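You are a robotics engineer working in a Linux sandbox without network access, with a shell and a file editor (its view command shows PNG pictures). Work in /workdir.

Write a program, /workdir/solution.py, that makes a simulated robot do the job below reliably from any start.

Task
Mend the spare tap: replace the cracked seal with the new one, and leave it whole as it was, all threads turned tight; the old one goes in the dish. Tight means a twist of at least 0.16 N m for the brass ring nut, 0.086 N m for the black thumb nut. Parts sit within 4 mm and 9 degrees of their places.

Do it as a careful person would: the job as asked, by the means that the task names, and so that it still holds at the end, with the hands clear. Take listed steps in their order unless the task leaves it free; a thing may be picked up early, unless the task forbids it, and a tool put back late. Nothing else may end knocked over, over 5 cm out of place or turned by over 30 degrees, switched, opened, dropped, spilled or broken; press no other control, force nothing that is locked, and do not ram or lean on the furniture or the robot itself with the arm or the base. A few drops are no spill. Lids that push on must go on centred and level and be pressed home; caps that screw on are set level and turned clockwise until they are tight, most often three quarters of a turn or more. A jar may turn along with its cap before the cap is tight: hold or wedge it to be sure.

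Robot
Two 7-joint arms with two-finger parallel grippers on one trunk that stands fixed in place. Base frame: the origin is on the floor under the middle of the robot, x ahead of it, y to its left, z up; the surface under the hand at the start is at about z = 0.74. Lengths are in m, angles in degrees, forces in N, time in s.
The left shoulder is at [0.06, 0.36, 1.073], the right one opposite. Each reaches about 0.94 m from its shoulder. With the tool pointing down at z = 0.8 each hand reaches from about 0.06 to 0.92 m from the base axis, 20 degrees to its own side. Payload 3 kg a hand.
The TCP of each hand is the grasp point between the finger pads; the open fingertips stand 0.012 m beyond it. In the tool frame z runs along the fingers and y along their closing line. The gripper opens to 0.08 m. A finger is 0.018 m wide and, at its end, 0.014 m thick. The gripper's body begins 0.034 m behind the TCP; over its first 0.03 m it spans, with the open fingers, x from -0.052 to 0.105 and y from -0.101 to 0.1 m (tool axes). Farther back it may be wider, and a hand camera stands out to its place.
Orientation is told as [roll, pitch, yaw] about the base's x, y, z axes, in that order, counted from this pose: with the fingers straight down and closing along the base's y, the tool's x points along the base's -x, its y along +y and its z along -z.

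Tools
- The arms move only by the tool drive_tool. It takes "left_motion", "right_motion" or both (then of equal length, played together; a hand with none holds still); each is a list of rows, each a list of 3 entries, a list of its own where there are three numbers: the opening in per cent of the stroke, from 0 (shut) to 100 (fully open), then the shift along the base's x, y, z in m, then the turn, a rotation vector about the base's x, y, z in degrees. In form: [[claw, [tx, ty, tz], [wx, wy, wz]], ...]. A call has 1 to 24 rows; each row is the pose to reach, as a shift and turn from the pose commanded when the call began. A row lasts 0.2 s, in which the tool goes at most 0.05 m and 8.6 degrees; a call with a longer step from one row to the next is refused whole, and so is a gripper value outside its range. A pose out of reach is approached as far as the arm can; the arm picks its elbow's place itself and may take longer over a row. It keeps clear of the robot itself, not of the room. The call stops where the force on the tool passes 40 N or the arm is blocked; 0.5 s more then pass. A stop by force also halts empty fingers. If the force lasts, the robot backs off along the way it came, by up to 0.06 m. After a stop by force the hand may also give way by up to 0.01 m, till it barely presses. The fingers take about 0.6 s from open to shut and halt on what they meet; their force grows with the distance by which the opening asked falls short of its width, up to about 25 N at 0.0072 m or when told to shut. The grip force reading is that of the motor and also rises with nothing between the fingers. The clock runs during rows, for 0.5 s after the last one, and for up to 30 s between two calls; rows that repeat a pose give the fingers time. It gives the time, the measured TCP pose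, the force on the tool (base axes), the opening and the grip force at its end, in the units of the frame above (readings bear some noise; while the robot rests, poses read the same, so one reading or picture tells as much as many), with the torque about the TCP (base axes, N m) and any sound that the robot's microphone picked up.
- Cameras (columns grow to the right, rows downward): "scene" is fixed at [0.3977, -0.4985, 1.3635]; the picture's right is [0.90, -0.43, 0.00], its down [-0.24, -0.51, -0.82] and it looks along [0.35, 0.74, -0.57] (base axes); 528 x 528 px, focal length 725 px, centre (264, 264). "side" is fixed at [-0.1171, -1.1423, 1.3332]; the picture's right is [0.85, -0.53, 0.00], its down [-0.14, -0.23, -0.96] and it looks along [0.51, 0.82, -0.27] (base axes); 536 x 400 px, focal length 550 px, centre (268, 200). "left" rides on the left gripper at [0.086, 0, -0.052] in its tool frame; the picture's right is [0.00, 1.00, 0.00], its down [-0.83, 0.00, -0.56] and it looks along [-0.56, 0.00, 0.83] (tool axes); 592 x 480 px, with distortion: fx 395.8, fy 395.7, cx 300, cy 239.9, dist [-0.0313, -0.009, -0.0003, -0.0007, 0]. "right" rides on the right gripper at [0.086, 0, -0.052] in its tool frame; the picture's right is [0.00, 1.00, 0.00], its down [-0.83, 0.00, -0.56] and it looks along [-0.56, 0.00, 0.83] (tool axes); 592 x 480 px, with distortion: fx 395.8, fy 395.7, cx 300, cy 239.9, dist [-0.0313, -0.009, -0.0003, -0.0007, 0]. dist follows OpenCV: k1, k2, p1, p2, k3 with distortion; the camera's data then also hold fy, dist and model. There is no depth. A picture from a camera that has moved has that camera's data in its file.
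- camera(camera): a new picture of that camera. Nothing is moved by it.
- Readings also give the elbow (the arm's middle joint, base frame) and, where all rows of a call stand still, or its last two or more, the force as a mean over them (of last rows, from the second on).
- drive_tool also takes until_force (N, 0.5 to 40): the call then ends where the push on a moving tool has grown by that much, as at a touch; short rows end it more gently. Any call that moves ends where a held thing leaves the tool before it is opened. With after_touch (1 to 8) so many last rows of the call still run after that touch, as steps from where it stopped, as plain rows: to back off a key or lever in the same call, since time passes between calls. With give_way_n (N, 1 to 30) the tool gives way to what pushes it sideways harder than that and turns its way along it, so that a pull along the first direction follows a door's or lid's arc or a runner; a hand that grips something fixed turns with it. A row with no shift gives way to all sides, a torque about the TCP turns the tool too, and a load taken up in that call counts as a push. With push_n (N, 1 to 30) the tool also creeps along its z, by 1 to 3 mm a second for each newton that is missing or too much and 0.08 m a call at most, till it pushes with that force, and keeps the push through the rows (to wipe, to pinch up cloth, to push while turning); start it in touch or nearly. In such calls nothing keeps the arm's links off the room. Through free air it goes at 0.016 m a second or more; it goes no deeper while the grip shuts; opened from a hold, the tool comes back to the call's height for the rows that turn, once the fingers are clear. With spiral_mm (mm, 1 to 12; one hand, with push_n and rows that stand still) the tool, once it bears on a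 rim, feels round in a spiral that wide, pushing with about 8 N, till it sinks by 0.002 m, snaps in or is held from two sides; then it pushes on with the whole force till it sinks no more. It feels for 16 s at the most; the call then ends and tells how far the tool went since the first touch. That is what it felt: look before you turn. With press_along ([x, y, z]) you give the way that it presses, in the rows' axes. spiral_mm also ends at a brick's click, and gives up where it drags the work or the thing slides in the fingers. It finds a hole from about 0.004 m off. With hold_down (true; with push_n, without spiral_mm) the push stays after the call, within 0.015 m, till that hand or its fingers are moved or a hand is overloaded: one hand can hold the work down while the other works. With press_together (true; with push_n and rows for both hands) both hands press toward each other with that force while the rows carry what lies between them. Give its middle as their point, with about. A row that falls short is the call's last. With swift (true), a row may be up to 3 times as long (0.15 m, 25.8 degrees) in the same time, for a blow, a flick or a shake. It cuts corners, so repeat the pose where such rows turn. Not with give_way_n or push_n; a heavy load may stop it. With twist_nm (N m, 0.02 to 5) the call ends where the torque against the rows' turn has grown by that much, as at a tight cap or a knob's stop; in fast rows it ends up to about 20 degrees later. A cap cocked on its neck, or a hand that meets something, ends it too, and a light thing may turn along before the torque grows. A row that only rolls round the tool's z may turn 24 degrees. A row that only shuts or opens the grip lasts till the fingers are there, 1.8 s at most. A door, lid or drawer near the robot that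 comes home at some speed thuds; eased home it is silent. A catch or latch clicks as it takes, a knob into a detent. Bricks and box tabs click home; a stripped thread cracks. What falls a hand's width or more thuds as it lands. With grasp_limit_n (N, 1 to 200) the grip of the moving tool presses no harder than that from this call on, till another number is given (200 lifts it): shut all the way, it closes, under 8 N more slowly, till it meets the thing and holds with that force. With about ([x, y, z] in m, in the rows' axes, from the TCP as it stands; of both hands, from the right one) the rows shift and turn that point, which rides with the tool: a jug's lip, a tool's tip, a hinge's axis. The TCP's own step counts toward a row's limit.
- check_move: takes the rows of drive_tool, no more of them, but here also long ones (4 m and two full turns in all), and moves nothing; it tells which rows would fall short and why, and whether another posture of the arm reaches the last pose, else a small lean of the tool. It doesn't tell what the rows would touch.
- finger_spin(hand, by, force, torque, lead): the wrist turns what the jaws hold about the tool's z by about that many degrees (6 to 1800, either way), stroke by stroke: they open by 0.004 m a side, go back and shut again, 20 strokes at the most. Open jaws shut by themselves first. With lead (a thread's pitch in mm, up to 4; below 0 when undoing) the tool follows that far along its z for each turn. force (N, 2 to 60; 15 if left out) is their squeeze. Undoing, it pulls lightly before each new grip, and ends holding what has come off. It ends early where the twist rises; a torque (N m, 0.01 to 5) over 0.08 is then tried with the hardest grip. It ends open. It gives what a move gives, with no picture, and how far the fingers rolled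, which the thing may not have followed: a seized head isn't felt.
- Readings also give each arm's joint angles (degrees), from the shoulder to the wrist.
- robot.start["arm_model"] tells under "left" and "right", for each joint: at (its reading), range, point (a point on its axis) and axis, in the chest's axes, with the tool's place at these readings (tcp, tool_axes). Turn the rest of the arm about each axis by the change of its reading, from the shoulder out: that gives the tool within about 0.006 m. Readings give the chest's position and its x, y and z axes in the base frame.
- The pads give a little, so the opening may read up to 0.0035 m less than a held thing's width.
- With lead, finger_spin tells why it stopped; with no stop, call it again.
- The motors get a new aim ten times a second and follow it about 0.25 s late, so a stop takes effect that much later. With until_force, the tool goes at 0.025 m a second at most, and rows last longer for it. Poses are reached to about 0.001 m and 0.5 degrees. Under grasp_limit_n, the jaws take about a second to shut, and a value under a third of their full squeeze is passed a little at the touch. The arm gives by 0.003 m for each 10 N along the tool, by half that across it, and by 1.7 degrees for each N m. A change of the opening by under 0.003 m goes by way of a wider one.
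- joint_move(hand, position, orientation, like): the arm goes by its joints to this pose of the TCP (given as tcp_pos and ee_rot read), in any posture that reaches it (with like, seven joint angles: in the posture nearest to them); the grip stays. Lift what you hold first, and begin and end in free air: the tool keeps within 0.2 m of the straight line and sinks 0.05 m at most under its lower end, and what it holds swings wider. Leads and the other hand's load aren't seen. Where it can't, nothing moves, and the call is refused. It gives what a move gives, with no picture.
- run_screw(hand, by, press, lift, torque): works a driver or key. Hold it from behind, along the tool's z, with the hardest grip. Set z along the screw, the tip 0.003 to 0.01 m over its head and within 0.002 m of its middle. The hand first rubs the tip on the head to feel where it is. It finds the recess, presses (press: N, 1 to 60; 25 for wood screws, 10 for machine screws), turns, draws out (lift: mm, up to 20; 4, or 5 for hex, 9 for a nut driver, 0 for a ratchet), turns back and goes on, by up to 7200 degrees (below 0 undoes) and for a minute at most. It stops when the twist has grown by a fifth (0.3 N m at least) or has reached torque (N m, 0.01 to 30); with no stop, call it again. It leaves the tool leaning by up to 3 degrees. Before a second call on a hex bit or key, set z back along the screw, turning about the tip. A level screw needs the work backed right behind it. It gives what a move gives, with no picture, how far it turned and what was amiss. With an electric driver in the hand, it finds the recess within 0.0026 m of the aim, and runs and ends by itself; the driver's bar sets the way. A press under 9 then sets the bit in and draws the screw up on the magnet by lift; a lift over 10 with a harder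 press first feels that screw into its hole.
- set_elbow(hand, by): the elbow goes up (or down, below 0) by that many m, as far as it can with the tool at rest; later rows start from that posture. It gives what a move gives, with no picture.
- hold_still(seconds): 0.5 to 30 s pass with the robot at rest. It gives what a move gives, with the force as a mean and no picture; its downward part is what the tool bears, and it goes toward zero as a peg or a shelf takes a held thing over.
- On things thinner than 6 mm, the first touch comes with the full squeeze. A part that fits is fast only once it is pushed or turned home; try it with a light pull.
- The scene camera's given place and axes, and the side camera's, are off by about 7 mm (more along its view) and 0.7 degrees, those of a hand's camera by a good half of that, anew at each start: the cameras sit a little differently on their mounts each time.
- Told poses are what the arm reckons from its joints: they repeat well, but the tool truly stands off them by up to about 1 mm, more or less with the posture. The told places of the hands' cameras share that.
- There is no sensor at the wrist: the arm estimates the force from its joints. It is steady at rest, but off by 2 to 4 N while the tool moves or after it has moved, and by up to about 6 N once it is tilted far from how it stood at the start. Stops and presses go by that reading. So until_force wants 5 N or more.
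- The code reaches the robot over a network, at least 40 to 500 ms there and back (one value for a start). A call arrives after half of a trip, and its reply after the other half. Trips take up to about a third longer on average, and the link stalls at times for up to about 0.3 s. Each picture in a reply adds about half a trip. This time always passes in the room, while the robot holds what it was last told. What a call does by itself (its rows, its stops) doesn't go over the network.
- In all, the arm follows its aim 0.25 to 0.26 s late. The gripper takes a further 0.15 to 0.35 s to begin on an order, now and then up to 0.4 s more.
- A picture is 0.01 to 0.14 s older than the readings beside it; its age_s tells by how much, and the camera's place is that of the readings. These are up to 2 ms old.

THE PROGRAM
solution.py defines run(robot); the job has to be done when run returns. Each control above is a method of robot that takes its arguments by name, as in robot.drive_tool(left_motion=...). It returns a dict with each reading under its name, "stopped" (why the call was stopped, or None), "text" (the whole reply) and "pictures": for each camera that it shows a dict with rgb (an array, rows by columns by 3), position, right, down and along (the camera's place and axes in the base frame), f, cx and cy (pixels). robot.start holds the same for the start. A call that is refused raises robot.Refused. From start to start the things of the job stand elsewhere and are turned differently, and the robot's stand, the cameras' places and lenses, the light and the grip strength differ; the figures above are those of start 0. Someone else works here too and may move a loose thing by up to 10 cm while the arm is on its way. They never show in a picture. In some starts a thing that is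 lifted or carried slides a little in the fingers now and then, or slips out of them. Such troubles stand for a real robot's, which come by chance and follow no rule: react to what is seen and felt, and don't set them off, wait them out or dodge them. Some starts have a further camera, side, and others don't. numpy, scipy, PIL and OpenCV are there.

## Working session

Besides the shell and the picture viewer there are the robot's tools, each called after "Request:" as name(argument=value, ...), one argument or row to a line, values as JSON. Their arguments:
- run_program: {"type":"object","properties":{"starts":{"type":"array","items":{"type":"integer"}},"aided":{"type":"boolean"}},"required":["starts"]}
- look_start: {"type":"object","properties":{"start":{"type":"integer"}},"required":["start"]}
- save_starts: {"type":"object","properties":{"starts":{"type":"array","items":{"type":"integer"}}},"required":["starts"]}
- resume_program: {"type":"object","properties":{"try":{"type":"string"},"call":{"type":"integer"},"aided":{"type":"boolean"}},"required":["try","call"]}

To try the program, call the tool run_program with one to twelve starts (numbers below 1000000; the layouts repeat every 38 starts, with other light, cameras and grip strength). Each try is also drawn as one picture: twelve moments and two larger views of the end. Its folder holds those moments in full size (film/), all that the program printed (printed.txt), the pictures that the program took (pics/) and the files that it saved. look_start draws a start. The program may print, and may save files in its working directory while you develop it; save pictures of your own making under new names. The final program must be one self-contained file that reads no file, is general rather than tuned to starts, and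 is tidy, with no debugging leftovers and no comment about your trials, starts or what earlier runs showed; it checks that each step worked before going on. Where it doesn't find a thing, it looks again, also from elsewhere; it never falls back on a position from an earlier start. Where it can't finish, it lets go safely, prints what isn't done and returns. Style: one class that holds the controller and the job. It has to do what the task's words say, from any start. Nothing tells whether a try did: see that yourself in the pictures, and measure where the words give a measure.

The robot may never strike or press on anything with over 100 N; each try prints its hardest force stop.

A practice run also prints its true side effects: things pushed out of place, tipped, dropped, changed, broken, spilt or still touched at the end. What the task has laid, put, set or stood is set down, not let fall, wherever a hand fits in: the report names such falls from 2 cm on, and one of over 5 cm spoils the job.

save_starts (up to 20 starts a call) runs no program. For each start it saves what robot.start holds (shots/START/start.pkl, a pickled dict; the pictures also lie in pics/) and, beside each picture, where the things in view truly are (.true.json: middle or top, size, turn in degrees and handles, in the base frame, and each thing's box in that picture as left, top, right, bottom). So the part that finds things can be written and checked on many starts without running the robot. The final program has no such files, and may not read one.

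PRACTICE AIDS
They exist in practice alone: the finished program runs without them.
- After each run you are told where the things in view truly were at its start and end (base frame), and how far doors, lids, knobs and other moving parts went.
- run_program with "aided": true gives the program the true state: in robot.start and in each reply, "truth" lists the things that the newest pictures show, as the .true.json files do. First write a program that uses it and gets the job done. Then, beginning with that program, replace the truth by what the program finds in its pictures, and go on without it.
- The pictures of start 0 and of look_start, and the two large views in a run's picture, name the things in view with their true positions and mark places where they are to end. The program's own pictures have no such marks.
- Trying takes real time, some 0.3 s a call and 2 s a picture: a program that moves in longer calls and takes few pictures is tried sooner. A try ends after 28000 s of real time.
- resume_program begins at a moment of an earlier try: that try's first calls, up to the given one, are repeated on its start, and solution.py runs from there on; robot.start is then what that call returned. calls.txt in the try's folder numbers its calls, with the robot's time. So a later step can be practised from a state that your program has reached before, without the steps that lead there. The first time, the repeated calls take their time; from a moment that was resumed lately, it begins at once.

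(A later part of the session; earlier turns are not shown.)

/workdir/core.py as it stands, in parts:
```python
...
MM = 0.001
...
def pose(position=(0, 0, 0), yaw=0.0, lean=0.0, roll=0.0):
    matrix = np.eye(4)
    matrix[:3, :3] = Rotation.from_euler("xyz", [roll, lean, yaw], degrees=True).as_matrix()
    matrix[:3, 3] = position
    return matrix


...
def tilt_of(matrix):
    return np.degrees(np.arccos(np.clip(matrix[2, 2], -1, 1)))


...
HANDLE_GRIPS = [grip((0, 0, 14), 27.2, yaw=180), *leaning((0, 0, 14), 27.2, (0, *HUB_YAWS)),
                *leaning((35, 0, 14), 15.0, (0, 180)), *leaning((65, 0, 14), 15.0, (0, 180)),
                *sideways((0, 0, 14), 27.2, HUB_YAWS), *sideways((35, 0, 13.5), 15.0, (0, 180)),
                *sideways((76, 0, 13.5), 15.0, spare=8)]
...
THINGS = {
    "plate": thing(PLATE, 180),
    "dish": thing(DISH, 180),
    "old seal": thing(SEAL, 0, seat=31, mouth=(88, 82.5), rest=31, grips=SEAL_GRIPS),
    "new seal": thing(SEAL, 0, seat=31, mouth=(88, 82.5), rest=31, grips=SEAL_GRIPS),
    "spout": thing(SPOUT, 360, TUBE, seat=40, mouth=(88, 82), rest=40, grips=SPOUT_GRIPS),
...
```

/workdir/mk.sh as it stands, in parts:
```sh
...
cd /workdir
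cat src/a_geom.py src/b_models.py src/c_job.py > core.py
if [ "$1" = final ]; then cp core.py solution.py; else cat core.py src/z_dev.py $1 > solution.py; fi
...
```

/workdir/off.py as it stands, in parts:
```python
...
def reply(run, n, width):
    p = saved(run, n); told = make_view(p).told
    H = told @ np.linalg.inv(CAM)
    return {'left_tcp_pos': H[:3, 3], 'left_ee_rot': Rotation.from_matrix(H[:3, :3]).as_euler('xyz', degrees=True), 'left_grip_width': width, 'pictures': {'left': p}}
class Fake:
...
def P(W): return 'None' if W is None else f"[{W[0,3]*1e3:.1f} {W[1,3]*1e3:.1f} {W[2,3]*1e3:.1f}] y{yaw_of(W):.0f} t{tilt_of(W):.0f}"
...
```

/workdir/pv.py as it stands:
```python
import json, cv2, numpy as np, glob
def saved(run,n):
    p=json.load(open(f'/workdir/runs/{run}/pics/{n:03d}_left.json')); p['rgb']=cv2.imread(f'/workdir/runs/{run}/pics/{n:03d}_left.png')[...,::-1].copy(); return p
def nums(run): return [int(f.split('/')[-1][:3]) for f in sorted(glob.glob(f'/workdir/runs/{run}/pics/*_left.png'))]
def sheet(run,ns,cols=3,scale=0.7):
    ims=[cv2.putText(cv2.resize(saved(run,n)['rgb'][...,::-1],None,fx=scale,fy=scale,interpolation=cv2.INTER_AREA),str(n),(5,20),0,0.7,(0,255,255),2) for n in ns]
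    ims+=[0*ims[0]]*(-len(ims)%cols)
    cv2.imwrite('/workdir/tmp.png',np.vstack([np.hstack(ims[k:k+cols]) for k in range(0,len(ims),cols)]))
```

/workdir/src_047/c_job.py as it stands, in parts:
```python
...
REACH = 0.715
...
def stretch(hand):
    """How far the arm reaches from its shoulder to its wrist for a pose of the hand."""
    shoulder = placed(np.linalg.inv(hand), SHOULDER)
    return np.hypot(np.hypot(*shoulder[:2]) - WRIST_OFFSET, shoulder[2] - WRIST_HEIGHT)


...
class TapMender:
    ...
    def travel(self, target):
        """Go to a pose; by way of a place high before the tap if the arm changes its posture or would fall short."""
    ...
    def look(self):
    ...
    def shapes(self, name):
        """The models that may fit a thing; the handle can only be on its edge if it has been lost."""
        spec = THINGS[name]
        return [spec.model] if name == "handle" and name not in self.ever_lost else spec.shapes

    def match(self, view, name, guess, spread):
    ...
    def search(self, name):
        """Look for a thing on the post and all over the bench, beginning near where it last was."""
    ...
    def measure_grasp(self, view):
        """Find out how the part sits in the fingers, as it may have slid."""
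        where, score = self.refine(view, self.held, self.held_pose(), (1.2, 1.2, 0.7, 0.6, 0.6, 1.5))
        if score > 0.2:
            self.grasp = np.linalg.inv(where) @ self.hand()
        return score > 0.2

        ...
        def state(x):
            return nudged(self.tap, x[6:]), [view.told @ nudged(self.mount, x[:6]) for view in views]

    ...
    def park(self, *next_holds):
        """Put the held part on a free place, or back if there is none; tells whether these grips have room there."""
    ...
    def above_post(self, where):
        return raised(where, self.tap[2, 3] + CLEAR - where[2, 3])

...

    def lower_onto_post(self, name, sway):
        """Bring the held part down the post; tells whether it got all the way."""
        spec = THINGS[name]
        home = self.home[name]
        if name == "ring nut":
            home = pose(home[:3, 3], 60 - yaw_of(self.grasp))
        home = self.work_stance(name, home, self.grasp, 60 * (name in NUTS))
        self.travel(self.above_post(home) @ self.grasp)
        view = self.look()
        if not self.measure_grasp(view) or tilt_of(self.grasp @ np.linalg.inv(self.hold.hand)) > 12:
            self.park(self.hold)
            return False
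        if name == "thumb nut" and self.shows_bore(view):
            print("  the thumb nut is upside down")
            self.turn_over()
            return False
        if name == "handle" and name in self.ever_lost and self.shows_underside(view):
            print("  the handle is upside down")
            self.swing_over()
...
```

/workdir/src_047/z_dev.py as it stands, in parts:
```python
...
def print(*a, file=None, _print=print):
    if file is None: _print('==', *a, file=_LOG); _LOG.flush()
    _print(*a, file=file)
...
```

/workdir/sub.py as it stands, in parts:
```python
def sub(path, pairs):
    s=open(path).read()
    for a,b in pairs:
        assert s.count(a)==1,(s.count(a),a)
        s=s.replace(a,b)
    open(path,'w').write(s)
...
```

View /workdir/v/a.png

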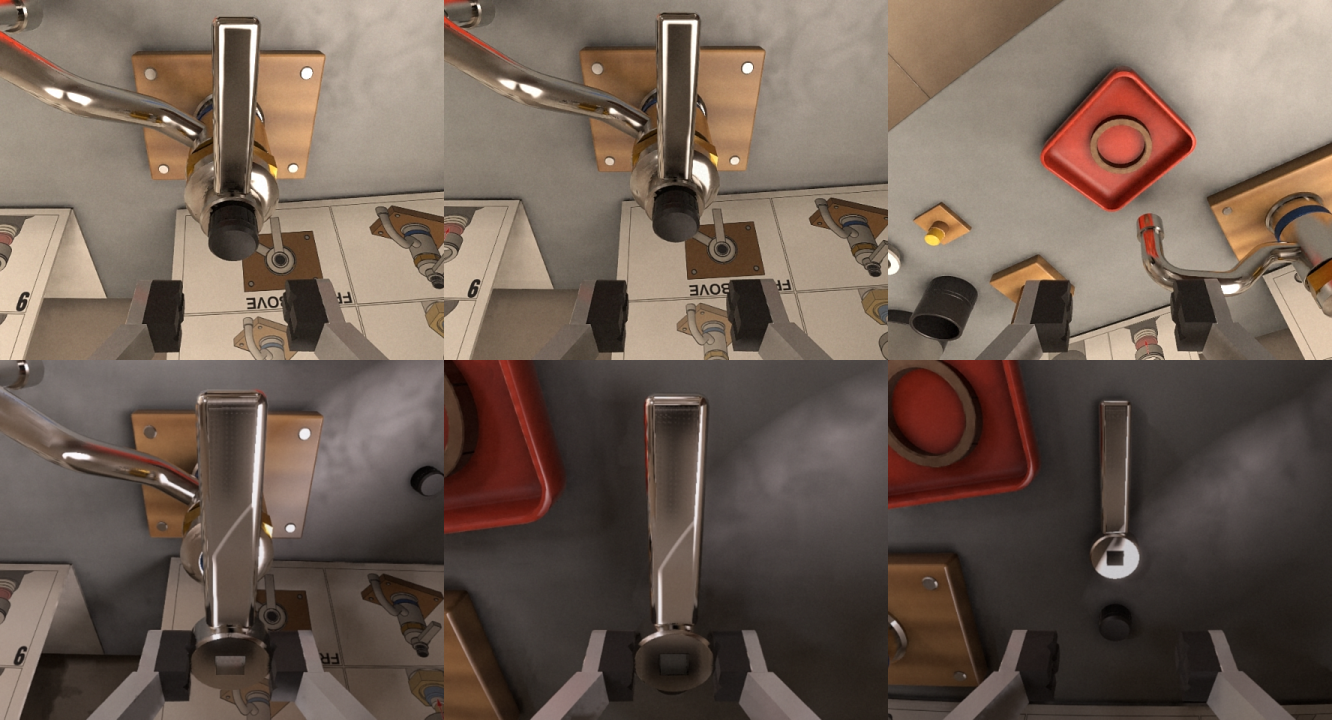

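```bash
cd /workdir && cat > u26.py <<'E'
from off import *
m=state('047_start340'); print(P(m.tap),P(m.home['handle']))
m.held='handle'; m.hold=HANDLE_GRIPS[0]
for n in (60,276,293):
    if n!=293: m.grasp=m.hold.hand
    v=view(m,n,0.027); ok=m.measure_grasp(v)
    print(n,ok,'tilt in fingers %.1f'%tilt_of(m.grasp@np.linalg.inv(m.hold.hand)),'stretch',[round(stretch(h@m.grasp)/MM) for h in (m.above_post(m.home['handle']),m.home['handle'])],'nominal',round(stretch(m.above_post(m.home['handle'])@m.hold.hand)/MM))
E
python3 u26.py; cat > e3.py <<'E'
from sub import sub
sub('src/c_job.py',[('''    def lower_onto_post(self, name, sway):
''','''    def held_askew(self, where):
        """Whether the held part has tipped in the fingers so far that the hand cannot level it at this pose."""
        tilt = tilt_of(self.grasp @ np.linalg.inv(self.hold.hand))
        return tilt > (2 if stretch(where @ self.grasp) > REACH + 3 * MM else 12)

    def lower_onto_post(self, name, sway):
'''),
('''        self.travel(self.above_post(home) @ self.grasp)
        view = self.look()
        if not self.measure_grasp(view) or tilt_of(self.grasp @ np.linalg.inv(self.hold.hand)) > 12:
''','''        above = self.above_post(home)
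        self.travel(above @ (self.hold.hand if self.held_askew(above) else self.grasp))
        view = self.look()
        if not self.measure_grasp(view) or self.held_askew(above):
'''),
('''        spec = THINGS[name]
        for sway in (1.3, 1.8, 1.0, 2.4, 1.5):
''','''        """Set a part on the post; one that is still in the hand from a failed attempt is gripped afresh."""
        spec = THINGS[name]
        if self.held:
            self.park(spec.grips[0])
        for sway in (1.3, 1.8, 1.0, 2.4, 1.5):
''')])
E
python3 e3.py && ./mk.sh final && grep -h "fit match.*" /dev/null; python3 - <<'E'
import glob,re,collections
# tilt of the hand while lowering onto the post, in earlier logged runs, by tap position
import numpy as np
out=collections.defaultdict(list)
for f in sorted(glob.glob('/workdir/runs/03[2-9]_*/log.txt')+glob.glob('/workdir/runs/04[01]_*/log.txt')):
    step=''
    for l in open(f):
        if l.startswith('== fit'): step=l[7:].strip()
        a=re.search(r'feel<lower_onto_post.*? p\[(.*?)\] r\[(.*?)\]',l)
        if a:
            p=np.array(a[1].split(),float); r=np.array(a[2].split(),float)
            if step!='the new seal': out[step].append((round(float(np.hypot(*r[:2])),1),int(p[0]),f.split('/')[3]))
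for k,v in out.items(): print(k,len(v),'median',np.median([x[0] for x in v]),sorted(v)[-6:])
E
```

```text
[844.9 216.1 740.0] y0 t0 [844.9 216.1 852.0] y-180 t0
60 False tilt in fingers 0.0 stretch [711, 710] nominal 711
276 True tilt in fingers 5.5 stretch [732, 730] nominal 711
293 True tilt in fingers 9.6 stretch [747, 746] nominal 711
the spout 92 median 0.5 [(0.8, 763, '033_start42'), (0.8, 764, '039_start212'), (0.9, 762, '039_start227'), (0.9, 763, '039_start227'), (0.9, 764, '032_start21'), (1.0, 764, '032_start21')]
the ring nut 50 median 0.2 [(0.4, 795, '038_start27'), (0.4, 795, '039_start218'), (0.5, 794, '034_start110'), (0.5, 794, '038_start29'), (0.5, 794, '039_start198'), (1.0, 795, '038_start34')]
the dome 92 median 0.4 [(0.6, 796, '032_start24'), (0.6, 796, '034_start104'), (0.6, 796, '039_start218'), (0.7, 794, '033_start0'), (0.7, 795, '033_start0'), (0.7, 796, '039_start218')]
the handle 88 median 0.3 [(0.9, 794, '039_start222'), (0.9, 795, '039_start195'), (1.0, 794, '033_start49'), (1.1, 795, '039_start195'), (4.2, 793, '039_start191'), (4.3, 794, '039_start191')]
the thumb nut 45 median 0.4 [(2.2, 794, '039_start191'), (2.8, 794, '034_start107'), (2.8, 795, '034_start107'), (2.8, 795, '034_start107'), (4.0, 794, '033_start0'), (4.5, 795, '033_start58')]
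```

```bash
cd /workdir && cat > u27.py <<'E'
from off import *
from pv import *
run='047_start334'; ns=nums(run); sel=[]
for k,n in enumerate(ns):
    r=reply(run,n,0)
    if 24<=k<=38: print(n,np.round(r['left_tcp_pos']*1e3),np.round(r['left_ee_rot'])); sel.append(n)
sheet(run,sel[3:],cols=4,scale=0.55)
E
python3 u27.py; awk 'length>120{print FILENAME": "FNR}' solution.py; cp solution.py final_048.py; rm -rf src_048; cp -r src src_048; diff final_047.py final_048.py
```

```text
109 [786. 374. 829.] [ 0. -0. 19.]
111 [765. 120. 927.] [  -0.    0. -125.]
118 [685.  35. 802.] [  -0.   -0. -160.]
123 [685.  37. 848.] [  -1.   -1. -161.]
126 [794. 168. 910.] [  0.  50. 120.]
134 [715. 418. 831.] [ -0.  50. 120.]
139 [714. 417. 831.] [ -1.  49. 119.]
142 [717. 435. 830.] [-0. -0. -0.]
151 [ 627.  445. 1000.] [-0. -0. -0.]
153 [604. 418. 910.] [ 0. -0.  6.]
155 [624. 442. 829.] [ 0. -1.  0.]
162 [686. 281. 853.] [   0.   -0. -174.]
164 [687. 281. 832.] [   0.   -0. -174.]
172 [665. 302. 911.] [-0. -0. -5.]
173 [665. 302. 911.] [-0. -0. -5.]
1380a1381,1385
>     def held_askew(self, where):
>         """Whether the held part has tipped in the fingers so far that the hand cannot level it at this pose."""
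>         tilt = tilt_of(self.grasp @ np.linalg.inv(self.hold.hand))
>         return tilt > (2 if stretch(where @ self.grasp) > REACH + 3 * MM else 12)
> 
1388c1393,1394
<         self.travel(self.above_post(home) @ self.grasp)
---
>         above = self.above_post(home)
>         self.travel(above @ (self.hold.hand if self.held_askew(above) else self.grasp))
1390c1396
<         if not self.measure_grasp(view) or tilt_of(self.grasp @ np.linalg.inv(self.hold.hand)) > 12:
---
>         if not self.measure_grasp(view) or self.held_askew(above):
1427a1434
>         """Set a part on the post; one that is still in the hand from a failed attempt is gripped afresh."""
1428a1436,1437
>         if self.held:
>             self.park(spec.grips[0])
```

View /workdir/tmp.png

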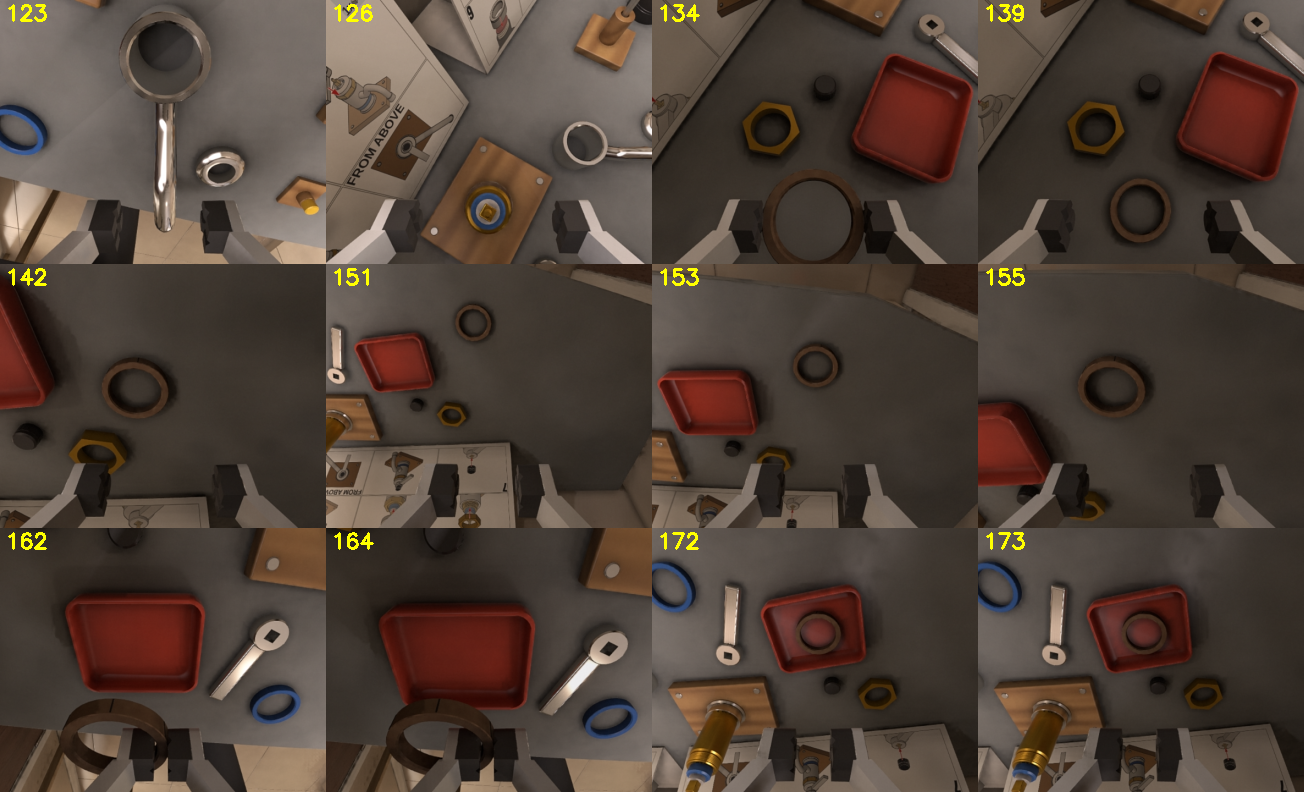

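Request:
run_program(
  starts=[340,344,345,346,347,348,349,350,351,352,353,354],
)

```text
start 340: the program ran to its end; ended at 1450 s after 351 calls; force stops 0; side effects: none; picture: runs/048_start340/film.png
truly, at the start (base frame, m): new seal middle [0.676, 0.146, 0.744], turned 136.0 degrees; swivel spout middle [0.809, 0.163, 0.814], turned -125.0 degrees; chrome handle middle [0.811, 0.215, 0.858], turned -90.0 degrees; brass ring nut middle [0.845, 0.215, 0.832], turned -90.0 degrees; chrome dome middle [0.845, 0.215, 0.845], turned -90.0 degrees; black thumb nut middle [0.845, 0.215, 0.871], turned -90.0 degrees; cracked seal middle [0.845, 0.215, 0.775], turned -90.0 degrees; dish inside top [0.714, 0.284, 0.744], turned -83.0 degrees; short siphon middle [0.81, -0.07, 0.827], turned -90.0 degrees; air valve middle [0.69, -0.09, 0.756], turned -90.0 degrees; pump chamber middle [0.775, -0.17, 0.764], turned -90.0 degrees; wooden valve holder middle [0.69, -0.09, 0.748], turned -90.0 degrees; neck gasket middle [0.685, -0.185, 0.747], turned -90.0 degrees; small pump flask middle [0.81, -0.324, 0.817], turned -90.0 degrees; wooden siphon holder middle [0.81, -0.07, 0.77], turned -90.0 degrees; dish middle [0.714, 0.284, 0.751], turned -83.0 degrees
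truly, at the end (base frame, m): new seal middle [0.845, 0.214, 0.776], turned 111.0 degrees; swivel spout middle [0.809, 0.162, 0.813], turned -125.0 degrees; chrome handle middle [0.811, 0.215, 0.858], turned -91.0 degrees; brass ring nut middle [0.845, 0.215, 0.832], turned 29.0 degrees; chrome dome middle [0.845, 0.215, 0.845], turned -85.0 degrees; black thumb nut middle [0.845, 0.215, 0.871], turned -27.0 degrees; cracked seal middle [0.717, 0.286, 0.748], turned 95.0 degrees; dish inside top [0.715, 0.284, 0.744], turned -83.0 degrees; dish middle [0.715, 0.284, 0.751], turned -83.0 degrees; flask spout middle [0.666, -0.305, 0.751], turned -170.0 degrees
truly, parts that move: door lever turns from 0 (shut) to 40 (open) degrees: -0 at the start, -0 to -0 on the way, -0 at the end
find the tap
plan where to lay the parts
take off the thumb nut
take off the handle
take off the dome
take off the ring nut
take off the spout
clear round the tap
take off the old seal
  the old seal slipped out of the fingers
put the old seal in the dish
fit the new seal
fit the spout
fit the ring nut
fit the dome
fit the handle
fit the thumb nut
see that the old seal is still in the dish
The tap is mended.

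start 344: the program ran to its end; ended at 1402 s after 340 calls; force stops 0; side effects: none; picture: runs/048_start344/film.png
truly, at the start (base frame, m): new seal middle [0.693, 0.024, 0.744], turned -62.0 degrees; swivel spout middle [0.759, 0.063, 0.814], turned -125.0 degrees; chrome handle middle [0.761, 0.115, 0.858], turned -90.0 degrees; brass ring nut middle [0.795, 0.115, 0.832], turned -90.0 degrees; chrome dome middle [0.795, 0.115, 0.845], turned -90.0 degrees; black thumb nut middle [0.795, 0.115, 0.871], turned -90.0 degrees; cracked seal middle [0.795, 0.115, 0.775], turned -90.0 degrees; dish inside top [0.705, 0.222, 0.744], turned -119.0 degrees; short siphon middle [0.76, -0.17, 0.827], turned -90.0 degrees; air valve middle [0.64, -0.19, 0.756], turned -90.0 degrees; pump chamber middle [0.725, -0.27, 0.764], turned -90.0 degrees; wooden valve holder middle [0.64, -0.19, 0.748], turned -90.0 degrees; wooden siphon holder middle [0.76, -0.17, 0.77], turned -90.0 degrees; neck gasket middle [0.635, -0.285, 0.747], turned -90.0 degrees; small pump flask middle [0.76, -0.423, 0.817], turned -90.0 degrees; flask leaflet middle [0.957, -0.245, 0.883], turned -90.0 degrees
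truly, at the end (base frame, m): new seal middle [0.795, 0.115, 0.776], turned 132.0 degrees; swivel spout middle [0.757, 0.064, 0.813], turned -127.0 degrees; chrome handle middle [0.761, 0.115, 0.858], turned -91.0 degrees; brass ring nut middle [0.795, 0.115, 0.832], turned 29.0 degrees; chrome dome middle [0.795, 0.115, 0.845], turned -45.0 degrees; black thumb nut middle [0.795, 0.115, 0.871], turned -35.0 degrees; cracked seal middle [0.702, 0.222, 0.748], turned -121.0 degrees; dish inside top [0.705, 0.222, 0.744], turned -119.0 degrees; dish middle [0.705, 0.222, 0.751], turned -119.0 degrees; flask spout middle [0.616, -0.405, 0.751], turned -170.0 degrees; neck gasket middle [0.635, -0.285, 0.747], turned -90.0 degrees; small pump flask middle [0.76, -0.423, 0.817], turned -90.0 degrees
truly, parts that move: door lever turns from 0 (shut) to 40 (open) degrees: -0 at the start, -0 to -0 on the way, -0 at the end
find the tap
plan where to lay the parts
take off the thumb nut
take off the handle
take off the dome
take off the ring nut
take off the spout
clear round the tap
take off the old seal
put the old seal in the dish
fit the new seal
fit the spout
fit the ring nut
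fit the dome
  the fingers shut at 0 mm, not on the dome
fit the handle
fit the thumb nut
see that the old seal is still in the dish
The tap is mended.

start 345: the program ran to its end; ended at 1283 s after 310 calls; force stops 0; side effects: none; picture: runs/048_start345/film.png
truly, at the start (base frame, m): new seal middle [0.716, -0.037, 0.744], turned 103.0 degrees; swivel spout middle [0.759, 0.063, 0.814], turned -125.0 degrees; chrome handle middle [0.761, 0.115, 0.858], turned -90.0 degrees; brass ring nut middle [0.795, 0.115, 0.832], turned -90.0 degrees; chrome dome middle [0.795, 0.115, 0.845], turned -90.0 degrees; black thumb nut middle [0.795, 0.115, 0.871], turned -90.0 degrees; cracked seal middle [0.795, 0.115, 0.775], turned -90.0 degrees; dish inside top [0.741, 0.275, 0.744], turned -109.0 degrees; short siphon middle [0.76, -0.17, 0.827], turned -90.0 degrees; air valve middle [0.64, -0.19, 0.756], turned -90.0 degrees; wooden valve holder middle [0.64, -0.19, 0.748], turned -90.0 degrees; neck gasket middle [0.635, -0.285, 0.747], turned -90.0 degrees; pump chamber middle [0.725, -0.27, 0.764], turned -90.0 degrees; wooden siphon holder middle [0.76, -0.17, 0.77], turned -90.0 degrees; flask spout middle [0.616, -0.405, 0.751], turned -170.0 degrees; small pump flask middle [0.76, -0.423, 0.817], turned -90.0 degrees
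truly, at the end (base frame, m): new seal middle [0.795, 0.115, 0.776], turned 153.0 degrees; swivel spout middle [0.759, 0.063, 0.813], turned -125.0 degrees; chrome handle middle [0.761, 0.115, 0.858], turned -91.0 degrees; brass ring nut middle [0.795, 0.115, 0.832], turned 29.0 degrees; chrome dome middle [0.795, 0.115, 0.845], turned -90.0 degrees; black thumb nut middle [0.795, 0.115, 0.871], turned -13.0 degrees; cracked seal middle [0.742, 0.271, 0.748], turned -102.0 degrees; dish inside top [0.741, 0.274, 0.744], turned -109.0 degrees; dish middle [0.741, 0.274, 0.751], turned -109.0 degrees; flask spout middle [0.616, -0.405, 0.751], turned -170.0 degrees; neck gasket middle [0.635, -0.285, 0.747], turned -90.0 degrees; small pump flask middle [0.76, -0.423, 0.817], turned -90.0 degrees
truly, parts that move: door lever turns from 0 (shut) to 40 (open) degrees: -0 at the start, -0 to -0 on the way, -0 at the end
find the tap
plan where to lay the parts
take off the thumb nut
take off the handle
take off the dome
take off the ring nut
take off the spout
clear round the tap
take off the old seal
put the old seal in the dish
fit the new seal
fit the spout
fit the ring nut
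fit the dome
fit the handle
fit the thumb nut
see that the old seal is still in the dish
The tap is mended.

start 346: the program ran to its end; ended at 1291 s after 296 calls; force stops 0; side effects: none; picture: runs/048_start346/film.png
truly, at the start (base frame, m): new seal middle [0.677, 0.324, 0.744], turned 15.0 degrees; swivel spout middle [0.759, 0.113, 0.814], turned -125.0 degrees; chrome handle middle [0.761, 0.165, 0.858], turned -90.0 degrees; brass ring nut middle [0.795, 0.165, 0.832], turned -90.0 degrees; chrome dome middle [0.795, 0.165, 0.845], turned -90.0 degrees; black thumb nut middle [0.795, 0.165, 0.871], turned -90.0 degrees; cracked seal middle [0.795, 0.165, 0.775], turned -90.0 degrees; dish inside top [0.797, 0.308, 0.744], turned -88.0 degrees; short siphon middle [0.76, -0.12, 0.827], turned -90.0 degrees; door lever middle [0.489, 0.822, 1.021], turned to -0.0 degrees (shut 0.0, open 40.0); air valve middle [0.64, -0.14, 0.756], turned -90.0 degrees; wooden valve holder middle [0.64, -0.14, 0.748], turned -90.0 degrees; neck gasket middle [0.635, -0.235, 0.747], turned -90.0 degrees; pump chamber middle [0.725, -0.22, 0.764], turned -90.0 degrees; wooden siphon holder middle [0.76, -0.12, 0.77], turned -90.0 degrees
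truly, at the end (base frame, m): new seal middle [0.795, 0.164, 0.776], turned 16.0 degrees; swivel spout middle [0.759, 0.112, 0.813], turned -125.0 degrees; chrome handle middle [0.761, 0.165, 0.858], turned -91.0 degrees; brass ring nut middle [0.795, 0.165, 0.832], turned 30.0 degrees; chrome dome middle [0.795, 0.165, 0.845], turned -90.0 degrees; black thumb nut middle [0.795, 0.165, 0.871], turned -15.0 degrees; cracked seal middle [0.794, 0.307, 0.748], turned -82.0 degrees; dish inside top [0.797, 0.308, 0.744], turned -88.0 degrees; flask spout middle [0.616, -0.355, 0.751], turned -170.0 degrees; dish middle [0.797, 0.308, 0.751], turned -88.0 degrees; red plunger middle [0.645, -0.56, 0.752], turned -90.0 degrees; small pump flask middle [0.76, -0.374, 0.817], turned -90.0 degrees; pump bellows middle [0.71, -0.48, 0.76], turned -90.0 degrees
truly, parts that move: door lever turns from 0 (shut) to 40 (open) degrees: -0 at the start, -0 to -0 on the way, -0 at the end
find the tap
plan where to lay the parts
take off the thumb nut
take off the handle
take off the dome
take off the ring nut
take off the spout
clear round the tap
take off the old seal
put the old seal in the dish
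fit the new seal
fit the spout
fit the ring nut
fit the dome
fit the handle
fit the thumb nut
see that the old seal is still in the dish
The tap is mended.

start 347: the program ran to its end; ended at 1297 s after 298 calls; force stops 0; side effects: none; picture: runs/048_start347/film.png
truly, at the start (base frame, m): new seal middle [0.656, 0.06, 0.744], turned 85.0 degrees; swivel spout middle [0.759, 0.063, 0.814], turned -125.0 degrees; chrome handle middle [0.761, 0.115, 0.858], turned -90.0 degrees; brass ring nut middle [0.795, 0.115, 0.832], turned -90.0 degrees; chrome dome middle [0.795, 0.115, 0.845], turned -90.0 degrees; black thumb nut middle [0.795, 0.115, 0.871], turned -90.0 degrees; cracked seal middle [0.795, 0.115, 0.775], turned -90.0 degrees; dish inside top [0.75, 0.283, 0.744], turned -103.0 degrees; air valve middle [0.64, -0.19, 0.756], turned -90.0 degrees; wooden valve holder middle [0.64, -0.19, 0.748], turned -90.0 degrees; short siphon middle [0.76, -0.17, 0.827], turned -90.0 degrees
truly, at the end (base frame, m): new seal middle [0.795, 0.115, 0.776], turned 85.0 degrees; swivel spout middle [0.758, 0.063, 0.813], turned -125.0 degrees; chrome handle middle [0.761, 0.115, 0.858], turned -91.0 degrees; brass ring nut middle [0.795, 0.115, 0.832], turned 29.0 degrees; chrome dome middle [0.795, 0.115, 0.845], turned -90.0 degrees; black thumb nut middle [0.795, 0.115, 0.871], turned -16.0 degrees; cracked seal middle [0.753, 0.285, 0.748], turned 70.0 degrees; dish inside top [0.749, 0.283, 0.744], turned -103.0 degrees; dish middle [0.749, 0.283, 0.751], turned -103.0 degrees; flask spout middle [0.616, -0.405, 0.751], turned -170.0 degrees; neck gasket middle [0.635, -0.285, 0.747], turned -90.0 degrees; small pump flask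 middle [0.76, -0.423, 0.817], turned -90.0 degrees
truly, parts that move: door lever turns from 0 (shut) to 40 (open) degrees: -0 at the start, -0 to -0 on the way, -0 at the end
find the tap
plan where to lay the parts
take off the thumb nut
take off the handle
take off the dome
take off the ring nut
take off the spout
clear round the tap
take off the old seal
put the old seal in the dish
fit the new seal
fit the spout
fit the ring nut
fit the dome
fit the handle
fit the thumb nut
see that the old seal is still in the dish
The tap is mended.

start 348: the program ran to its end; ended at 1353 s after 334 calls; force stops 0; side effects: none; picture: runs/048_start348/film.png
truly, at the start (base frame, m): new seal middle [0.672, 0.124, 0.744], turned 2.0 degrees; swivel spout middle [0.759, 0.063, 0.814], turned -125.0 degrees; chrome handle middle [0.761, 0.115, 0.858], turned -90.0 degrees; brass ring nut middle [0.795, 0.115, 0.832], turned -90.0 degrees; chrome dome middle [0.795, 0.115, 0.845], turned -90.0 degrees; black thumb nut middle [0.795, 0.115, 0.871], turned -90.0 degrees; cracked seal middle [0.795, 0.115, 0.775], turned -90.0 degrees; dish inside top [0.692, 0.254, 0.744], turned -74.0 degrees; short siphon middle [0.76, -0.17, 0.827], turned -90.0 degrees; air valve middle [0.64, -0.19, 0.756], turned -90.0 degrees; door lever middle [0.489, 0.772, 1.021], turned to -0.0 degrees (shut 0.0, open 40.0); wooden valve holder middle [0.64, -0.19, 0.748], turned -90.0 degrees; wooden siphon holder middle [0.76, -0.17, 0.77], turned -90.0 degrees; pump chamber middle [0.725, -0.27, 0.764], turned -90.0 degrees; dish middle [0.692, 0.254, 0.751], turned -74.0 degrees; neck gasket middle [0.635, -0.285, 0.747], turned -90.0 degrees
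truly, at the end (base frame, m): new seal middle [0.795, 0.115, 0.776], turned 89.0 degrees; swivel spout middle [0.758, 0.063, 0.813], turned -126.0 degrees; chrome handle middle [0.761, 0.115, 0.858], turned -90.0 degrees; brass ring nut middle [0.795, 0.115, 0.832], turned 29.0 degrees; chrome dome middle [0.795, 0.115, 0.845], turned -86.0 degrees; black thumb nut middle [0.795, 0.115, 0.871], turned -11.0 degrees; cracked seal middle [0.694, 0.256, 0.748], turned 60.0 degrees; dish inside top [0.692, 0.254, 0.744], turned -74.0 degrees; dish middle [0.692, 0.254, 0.751], turned -74.0 degrees; flask spout middle [0.616, -0.405, 0.751], turned -170.0 degrees; neck gasket middle [0.635, -0.285, 0.747], turned -90.0 degrees; small pump flask middle [0.76, -0.423, 0.817], turned -90.0 degrees
truly, parts that move: door lever turns from 0 (shut) to 40 (open) degrees: -0 at the start, -0 to -0 on the way, -0 at the end
find the tap
plan where to lay the parts
take off the thumb nut
take off the handle
  the handle slipped out of the fingers
take off the dome
take off the ring nut
take off the spout
clear round the tap
take off the old seal
put the old seal in the dish
fit the new seal
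fit the spout
fit the ring nut
fit the dome
fit the handle
fit the thumb nut
see that the old seal is still in the dish
The tap is mended.

start 349: the program ran to its end; ended at 1060 s after 219 calls; force stops 0; side effects: none; picture: runs/048_start349/film.png
truly, at the start (base frame, m): new seal middle [0.75, -0.009, 0.744], turned 17.0 degrees; swivel spout middle [0.759, 0.063, 0.814], turned -125.0 degrees; chrome handle middle [0.761, 0.115, 0.858], turned -90.0 degrees; brass ring nut middle [0.795, 0.115, 0.832], turned -90.0 degrees; chrome dome middle [0.795, 0.115, 0.845], turned -90.0 degrees; black thumb nut middle [0.795, 0.115, 0.871], turned -90.0 degrees; cracked seal middle [0.795, 0.115, 0.775], turned -90.0 degrees; dish inside top [0.748, 0.287, 0.744], turned -91.0 degrees; short siphon middle [0.76, -0.17, 0.827], turned -90.0 degrees; air valve middle [0.64, -0.19, 0.756], turned -90.0 degrees; wooden valve holder middle [0.64, -0.19, 0.748], turned -90.0 degrees; neck gasket middle [0.635, -0.285, 0.747], turned -90.0 degrees; pump chamber middle [0.725, -0.27, 0.764], turned -90.0 degrees
truly, at the end (base frame, m): new seal middle [0.75, -0.009, 0.744], turned 17.0 degrees; swivel spout middle [0.658, 0.046, 0.758], turned -173.0 degrees; chrome handle middle [0.649, -0.041, 0.746], turned -170.0 degrees; brass ring nut middle [0.625, 0.255, 0.746], turned 130.0 degrees; chrome dome middle [0.785, 0.435, 0.746], turned -90.0 degrees; black thumb nut middle [0.654, 0.196, 0.747], turned -35.0 degrees; cracked seal middle [0.795, 0.115, 0.775], turned -90.0 degrees; dish inside top [0.748, 0.287, 0.744], turned -91.0 degrees; dish middle [0.748, 0.287, 0.751], turned -91.0 degrees; flask spout middle [0.616, -0.405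, 0.751], turned -170.0 degrees; neck gasket middle [0.635, -0.285, 0.747], turned -90.0 degrees; small pump flask middle [0.76, -0.423, 0.817], turned -90.0 degrees
truly, parts that move: door lever turns from 0 (shut) to 40 (open) degrees: -0 at the start, -0 to -0 on the way, -0 at the end
find the tap
plan where to lay the parts
take off the thumb nut
take off the handle
take off the dome
take off the ring nut
  the ring nut slipped out of the fingers
take off the spout
  the spout slipped out of the fingers
  the spout is nowhere to be seen
  the spout is nowhere to be seen
  the spout is nowhere to be seen
  the spout is nowhere to be seen
  the spout is nowhere to be seen
Not done: take off the spout; clear round the tap; take off the old seal; put the old seal in the dish; fit the new seal; fit the spout; fit the ring nut; fit the dome; fit the handle; fit the thumb nut; see that the old seal is still in the dish

start 350: the program ran to its end; ended at 1433 s after 312 calls; force stops 0; side effects: none; picture: runs/048_start350/film.png
truly, at the start (base frame, m): new seal middle [0.702, 0.018, 0.744], turned 92.0 degrees; swivel spout middle [0.759, 0.063, 0.814], turned -125.0 degrees; chrome handle middle [0.761, 0.115, 0.858], turned -90.0 degrees; brass ring nut middle [0.795, 0.115, 0.832], turned -90.0 degrees; chrome dome middle [0.795, 0.115, 0.845], turned -90.0 degrees; black thumb nut middle [0.795, 0.115, 0.871], turned -90.0 degrees; cracked seal middle [0.795, 0.115, 0.775], turned -90.0 degrees; dish inside top [0.739, 0.276, 0.744], turned -98.0 degrees; air valve middle [0.64, -0.19, 0.756], turned -90.0 degrees; wooden valve holder middle [0.64, -0.19, 0.748], turned -90.0 degrees; short siphon middle [0.76, -0.17, 0.827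], turned -90.0 degrees; dish middle [0.739, 0.276, 0.751], turned -98.0 degrees; neck gasket middle [0.635, -0.285, 0.747], turned -90.0 degrees
truly, at the end (base frame, m): new seal middle [0.796, 0.115, 0.776], turned 89.0 degrees; swivel spout middle [0.758, 0.063, 0.813], turned -125.0 degrees; chrome handle middle [0.761, 0.115, 0.858], turned -91.0 degrees; brass ring nut middle [0.795, 0.115, 0.832], turned -153.0 degrees; chrome dome middle [0.795, 0.115, 0.845], turned -85.0 degrees; black thumb nut middle [0.795, 0.115, 0.871], turned -16.0 degrees; cracked seal middle [0.739, 0.271, 0.748], turned -58.0 degrees; dish inside top [0.739, 0.276, 0.744], turned -98.0 degrees; dish middle [0.739, 0.276, 0.751], turned -98.0 degrees; flask spout middle [0.616, -0.405, 0.751], turned -170.0 degrees; neck gasket middle [0.635, -0.285, 0.747], turned -90.0 degrees; small pump flask middle [0.76, -0.424, 0.817], turned -90.0 degrees
find the tap
plan where to lay the parts
take off the thumb nut
take off the handle
take off the dome
take off the ring nut
take off the spout
clear round the tap
take off the old seal
put the old seal in the dish
fit the new seal
fit the spout
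fit the ring nut
fit the dome
fit the handle
fit the thumb nut
see that the old seal is still in the dish
The tap is mended.

start 351: the program ran to its end; ended at 1342 s after 317 calls; force stops 0; side effects: none; picture: runs/048_start351/film.png
truly, at the start (base frame, m): new seal middle [0.64, -0.044, 0.744], turned 178.0 degrees; swivel spout middle [0.759, 0.063, 0.814], turned -125.0 degrees; chrome handle middle [0.761, 0.115, 0.858], turned -90.0 degrees; brass ring nut middle [0.795, 0.115, 0.832], turned -90.0 degrees; chrome dome middle [0.795, 0.115, 0.845], turned -90.0 degrees; black thumb nut middle [0.795, 0.115, 0.871], turned -90.0 degrees; cracked seal middle [0.795, 0.115, 0.775], turned -90.0 degrees; dish inside top [0.756, 0.262, 0.744], turned -102.0 degrees; short siphon middle [0.76, -0.17, 0.827], turned -90.0 degrees; air valve middle [0.64, -0.19, 0.756], turned -90.0 degrees; pump chamber middle [0.725, -0.27, 0.764], turned -90.0 degrees; neck gasket middle [0.635, -0.285, 0.747], turned -90.0 degrees; wooden valve holder middle [0.64, -0.19, 0.748], turned -90.0 degrees; small pump flask middle [0.76, -0.423, 0.817], turned -90.0 degrees; wooden siphon holder middle [0.76, -0.17, 0.77], turned -90.0 degrees; dish middle [0.756, 0.262, 0.751], turned -102.0 degrees
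truly, at the end (base frame, m): new seal middle [0.795, 0.115, 0.776], turned 92.0 degrees; swivel spout middle [0.76, 0.062, 0.813], turned -124.0 degrees; chrome handle middle [0.761, 0.115, 0.858], turned -91.0 degrees; brass ring nut middle [0.795, 0.115, 0.832], turned 29.0 degrees; chrome dome middle [0.795, 0.115, 0.845], turned -90.0 degrees; black thumb nut middle [0.795, 0.115, 0.871], turned -21.0 degrees; cracked seal middle [0.754, 0.261, 0.748], turned -134.0 degrees; dish inside top [0.756, 0.262, 0.744], turned -102.0 degrees; flask spout middle [0.616, -0.405, 0.751], turned -170.0 degrees; dish middle [0.756, 0.262, 0.751], turned -102.0 degrees; neck gasket middle [0.635, -0.285, 0.747], turned -90.0 degrees; small pump flask middle [0.76, -0.423, 0.817], turned -90.0 degrees
truly, parts that move: door lever turns from 0 (shut) to 40 (open) degrees: -0 at the start, -0 to -0 on the way, -0 at the end
find the tap
plan where to lay the parts
take off the thumb nut
take off the handle
take off the dome
take off the ring nut
take off the spout
clear round the tap
take off the old seal
put the old seal in the dish
fit the new seal
fit the spout
fit the ring nut
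fit the dome
fit the handle
fit the thumb nut
see that the old seal is still in the dish
The tap is mended.

start 352: the program ran to its end; ended at 1318 s after 314 calls; force stops 0; side effects: none; picture: runs/048_start352/film.png
truly, at the start (base frame, m): new seal middle [0.67, 0.089, 0.744], turned -116.0 degrees; swivel spout middle [0.759, 0.063, 0.814], turned -125.0 degrees; chrome handle middle [0.761, 0.115, 0.858], turned -90.0 degrees; brass ring nut middle [0.795, 0.115, 0.832], turned -90.0 degrees; chrome dome middle [0.795, 0.115, 0.845], turned -90.0 degrees; black thumb nut middle [0.795, 0.115, 0.871], turned -90.0 degrees; cracked seal middle [0.795, 0.115, 0.775], turned -90.0 degrees; dish inside top [0.73, 0.264, 0.744], turned -108.0 degrees; short siphon middle [0.76, -0.17, 0.827], turned -90.0 degrees; air valve middle [0.64, -0.19, 0.756], turned -90.0 degrees; wooden valve holder middle [0.64, -0.19, 0.748], turned -90.0 degrees; wooden siphon holder middle [0.76, -0.17, 0.77], turned -90.0 degrees; pump chamber middle [0.725, -0.27, 0.764], turned -90.0 degrees; neck gasket middle [0.635, -0.285, 0.747], turned -90.0 degrees; door lever middle [0.489, 0.772, 1.021], turned to -0.0 degrees (shut 0.0, open 40.0); flask leaflet middle [0.957, -0.245, 0.883], turned -90.0 degrees
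truly, at the end (base frame, m): new seal middle [0.795, 0.115, 0.776], turned -115.0 degrees; swivel spout middle [0.758, 0.063, 0.813], turned -126.0 degrees; chrome handle middle [0.761, 0.115, 0.858], turned -91.0 degrees; brass ring nut middle [0.795, 0.115, 0.832], turned 29.0 degrees; chrome dome middle [0.795, 0.115, 0.845], turned -90.0 degrees; black thumb nut middle [0.795, 0.115, 0.871], turned -34.0 degrees; cracked seal middle [0.734, 0.264, 0.748], turned 77.0 degrees; dish inside top [0.73, 0.264, 0.744], turned -108.0 degrees; dish middle [0.73, 0.264, 0.751], turned -108.0 degrees; flask spout middle [0.616, -0.405, 0.751], turned -170.0 degrees; neck gasket middle [0.635, -0.285, 0.747], turned -90.0 degrees; small pump flask middle [0.76, -0.423, 0.817], turned -90.0 degrees
truly, parts that move: door lever turns from 0 (shut) to 40 (open) degrees: -0 at the start, -0 to -0 on the way, -0 at the end
find the tap
plan where to lay the parts
take off the thumb nut
take off the handle
take off the dome
take off the ring nut
take off the spout
clear round the tap
take off the old seal
put the old seal in the dish
fit the new seal
  the fingers shut at 0 mm, not on the new seal
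fit the spout
fit the ring nut
fit the dome
fit the handle
fit the thumb nut
see that the old seal is still in the dish
The tap is mended.

start 353: the program ran to its end; ended at 1428 s after 317 calls; force stops 0; side effects: none; picture: runs/048_start353/film.png
truly, at the start (base frame, m): new seal middle [0.641, 0.006, 0.744], turned 87.0 degrees; swivel spout middle [0.759, 0.063, 0.814], turned -125.0 degrees; chrome handle middle [0.761, 0.115, 0.858], turned -90.0 degrees; brass ring nut middle [0.795, 0.115, 0.832], turned -90.0 degrees; chrome dome middle [0.795, 0.115, 0.845], turned -90.0 degrees; black thumb nut middle [0.795, 0.115, 0.871], turned -90.0 degrees; cracked seal middle [0.795, 0.115, 0.775], turned -90.0 degrees; dish inside top [0.664, 0.128, 0.744], turned 163.0 degrees; short siphon middle [0.76, -0.17, 0.827], turned -90.0 degrees; air valve middle [0.64, -0.19, 0.756], turned -90.0 degrees; wooden valve holder middle [0.64, -0.19, 0.748], turned -90.0 degrees; wooden siphon holder middle [0.76, -0.17, 0.77], turned -90.0 degrees; pump chamber middle [0.725, -0.27, 0.764], turned -90.0 degrees; neck gasket middle [0.635, -0.285, 0.747], turned -90.0 degrees; flask leaflet middle [0.957, -0.245, 0.883], turned -90.0 degrees
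truly, at the end (base frame, m): new seal middle [0.795, 0.115, 0.776], turned -39.0 degrees; swivel spout middle [0.759, 0.063, 0.813], turned -125.0 degrees; chrome handle middle [0.761, 0.115, 0.858], turned -91.0 degrees; brass ring nut middle [0.795, 0.115, 0.832], turned -153.0 degrees; chrome dome middle [0.795, 0.115, 0.845], turned -95.0 degrees; black thumb nut middle [0.795, 0.115, 0.871], turned -13.0 degrees; cracked seal middle [0.665, 0.124, 0.748], turned -24.0 degrees; dish inside top [0.664, 0.128, 0.744], turned 163.0 degrees; dish middle [0.664, 0.128, 0.751], turned 163.0 degrees; flask spout middle [0.616, -0.405, 0.751], turned -170.0 degrees; neck gasket middle [0.635, -0.285, 0.747], turned -90.0 degrees; small pump flask middle [0.76, -0.423, 0.817], turned -90.0 degrees
truly, parts that move: door lever turns from 0 (shut) to 40 (open) degrees: -0 at the start, -0 to -0 on the way, -0 at the end
find the tap
plan where to lay the parts
take off the thumb nut
take off the handle
take off the dome
take off the ring nut
take off the spout
clear round the tap
take off the old seal
put the old seal in the dish
fit the new seal
fit the spout
fit the ring nut
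fit the dome
fit the handle
fit the thumb nut
see that the old seal is still in the dish
The tap is mended.

start 354: the program ran to its end; ended at 1350 s after 324 calls; force stops 0; side effects: none; picture: runs/048_start354/film.png
truly, at the start (base frame, m): new seal middle [0.648, 0.192, 0.744], turned 140.0 degrees; swivel spout middle [0.759, 0.163, 0.814], turned -125.0 degrees; chrome handle middle [0.761, 0.215, 0.858], turned -90.0 degrees; brass ring nut middle [0.795, 0.215, 0.832], turned -90.0 degrees; chrome dome middle [0.795, 0.215, 0.845], turned -90.0 degrees; black thumb nut middle [0.795, 0.215, 0.871], turned -90.0 degrees; cracked seal middle [0.795, 0.215, 0.775], turned -90.0 degrees; dish inside top [0.688, 0.368, 0.744], turned -72.0 degrees; short siphon middle [0.76, -0.07, 0.827], turned -90.0 degrees; air valve middle [0.64, -0.09, 0.756], turned -90.0 degrees; wooden valve holder middle [0.64, -0.09, 0.748], turned -90.0 degrees; wooden siphon holder middle [0.76, -0.07, 0.77], turned -90.0 degrees; pump chamber middle [0.725, -0.17, 0.764], turned -90.0 degrees; neck gasket middle [0.635, -0.185, 0.747], turned -90.0 degrees; flask leaflet middle [0.957, -0.145, 0.883], turned -90.0 degrees; small pump flask middle [0.76, -0.323, 0.817], turned -90.0 degrees
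truly, at the end (base frame, m): new seal middle [0.795, 0.215, 0.775], turned -90.0 degrees; swivel spout middle [0.758, 0.163, 0.814], turned -126.0 degrees; chrome handle middle [0.761, 0.215, 0.858], turned -90.0 degrees; brass ring nut middle [0.795, 0.215, 0.832], turned 29.0 degrees; chrome dome middle [0.795, 0.215, 0.845], turned -90.0 degrees; black thumb nut middle [0.795, 0.215, 0.871], turned -16.0 degrees; cracked seal middle [0.69, 0.37, 0.748], turned 107.0 degrees; dish inside top [0.688, 0.368, 0.744], turned -72.0 degrees; dish middle [0.688, 0.368, 0.751], turned -72.0 degrees; flask spout middle [0.616, -0.305, 0.751], turned -170.0 degrees; red plunger middle [0.645, -0.51, 0.752], turned -90.0 degrees; pump bellows middle [0.71, -0.43, 0.76], turned -90.0 degrees
truly, parts that move: door lever turns from 0 (shut) to 40 (open) degrees: -0 at the start, -0 to -0 on the way, -0 at the end
find the tap
plan where to lay the parts
take off the thumb nut
take off the handle
take off the dome
take off the ring nut
take off the spout
clear round the tap
take off the old seal
put the old seal in the dish
fit the new seal
  the fingers shut at 0 mm, not on the new seal
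fit the spout
fit the ring nut
fit the dome
fit the handle
fit the thumb nut
see that the old seal is still in the dish
The tap is mended.
```

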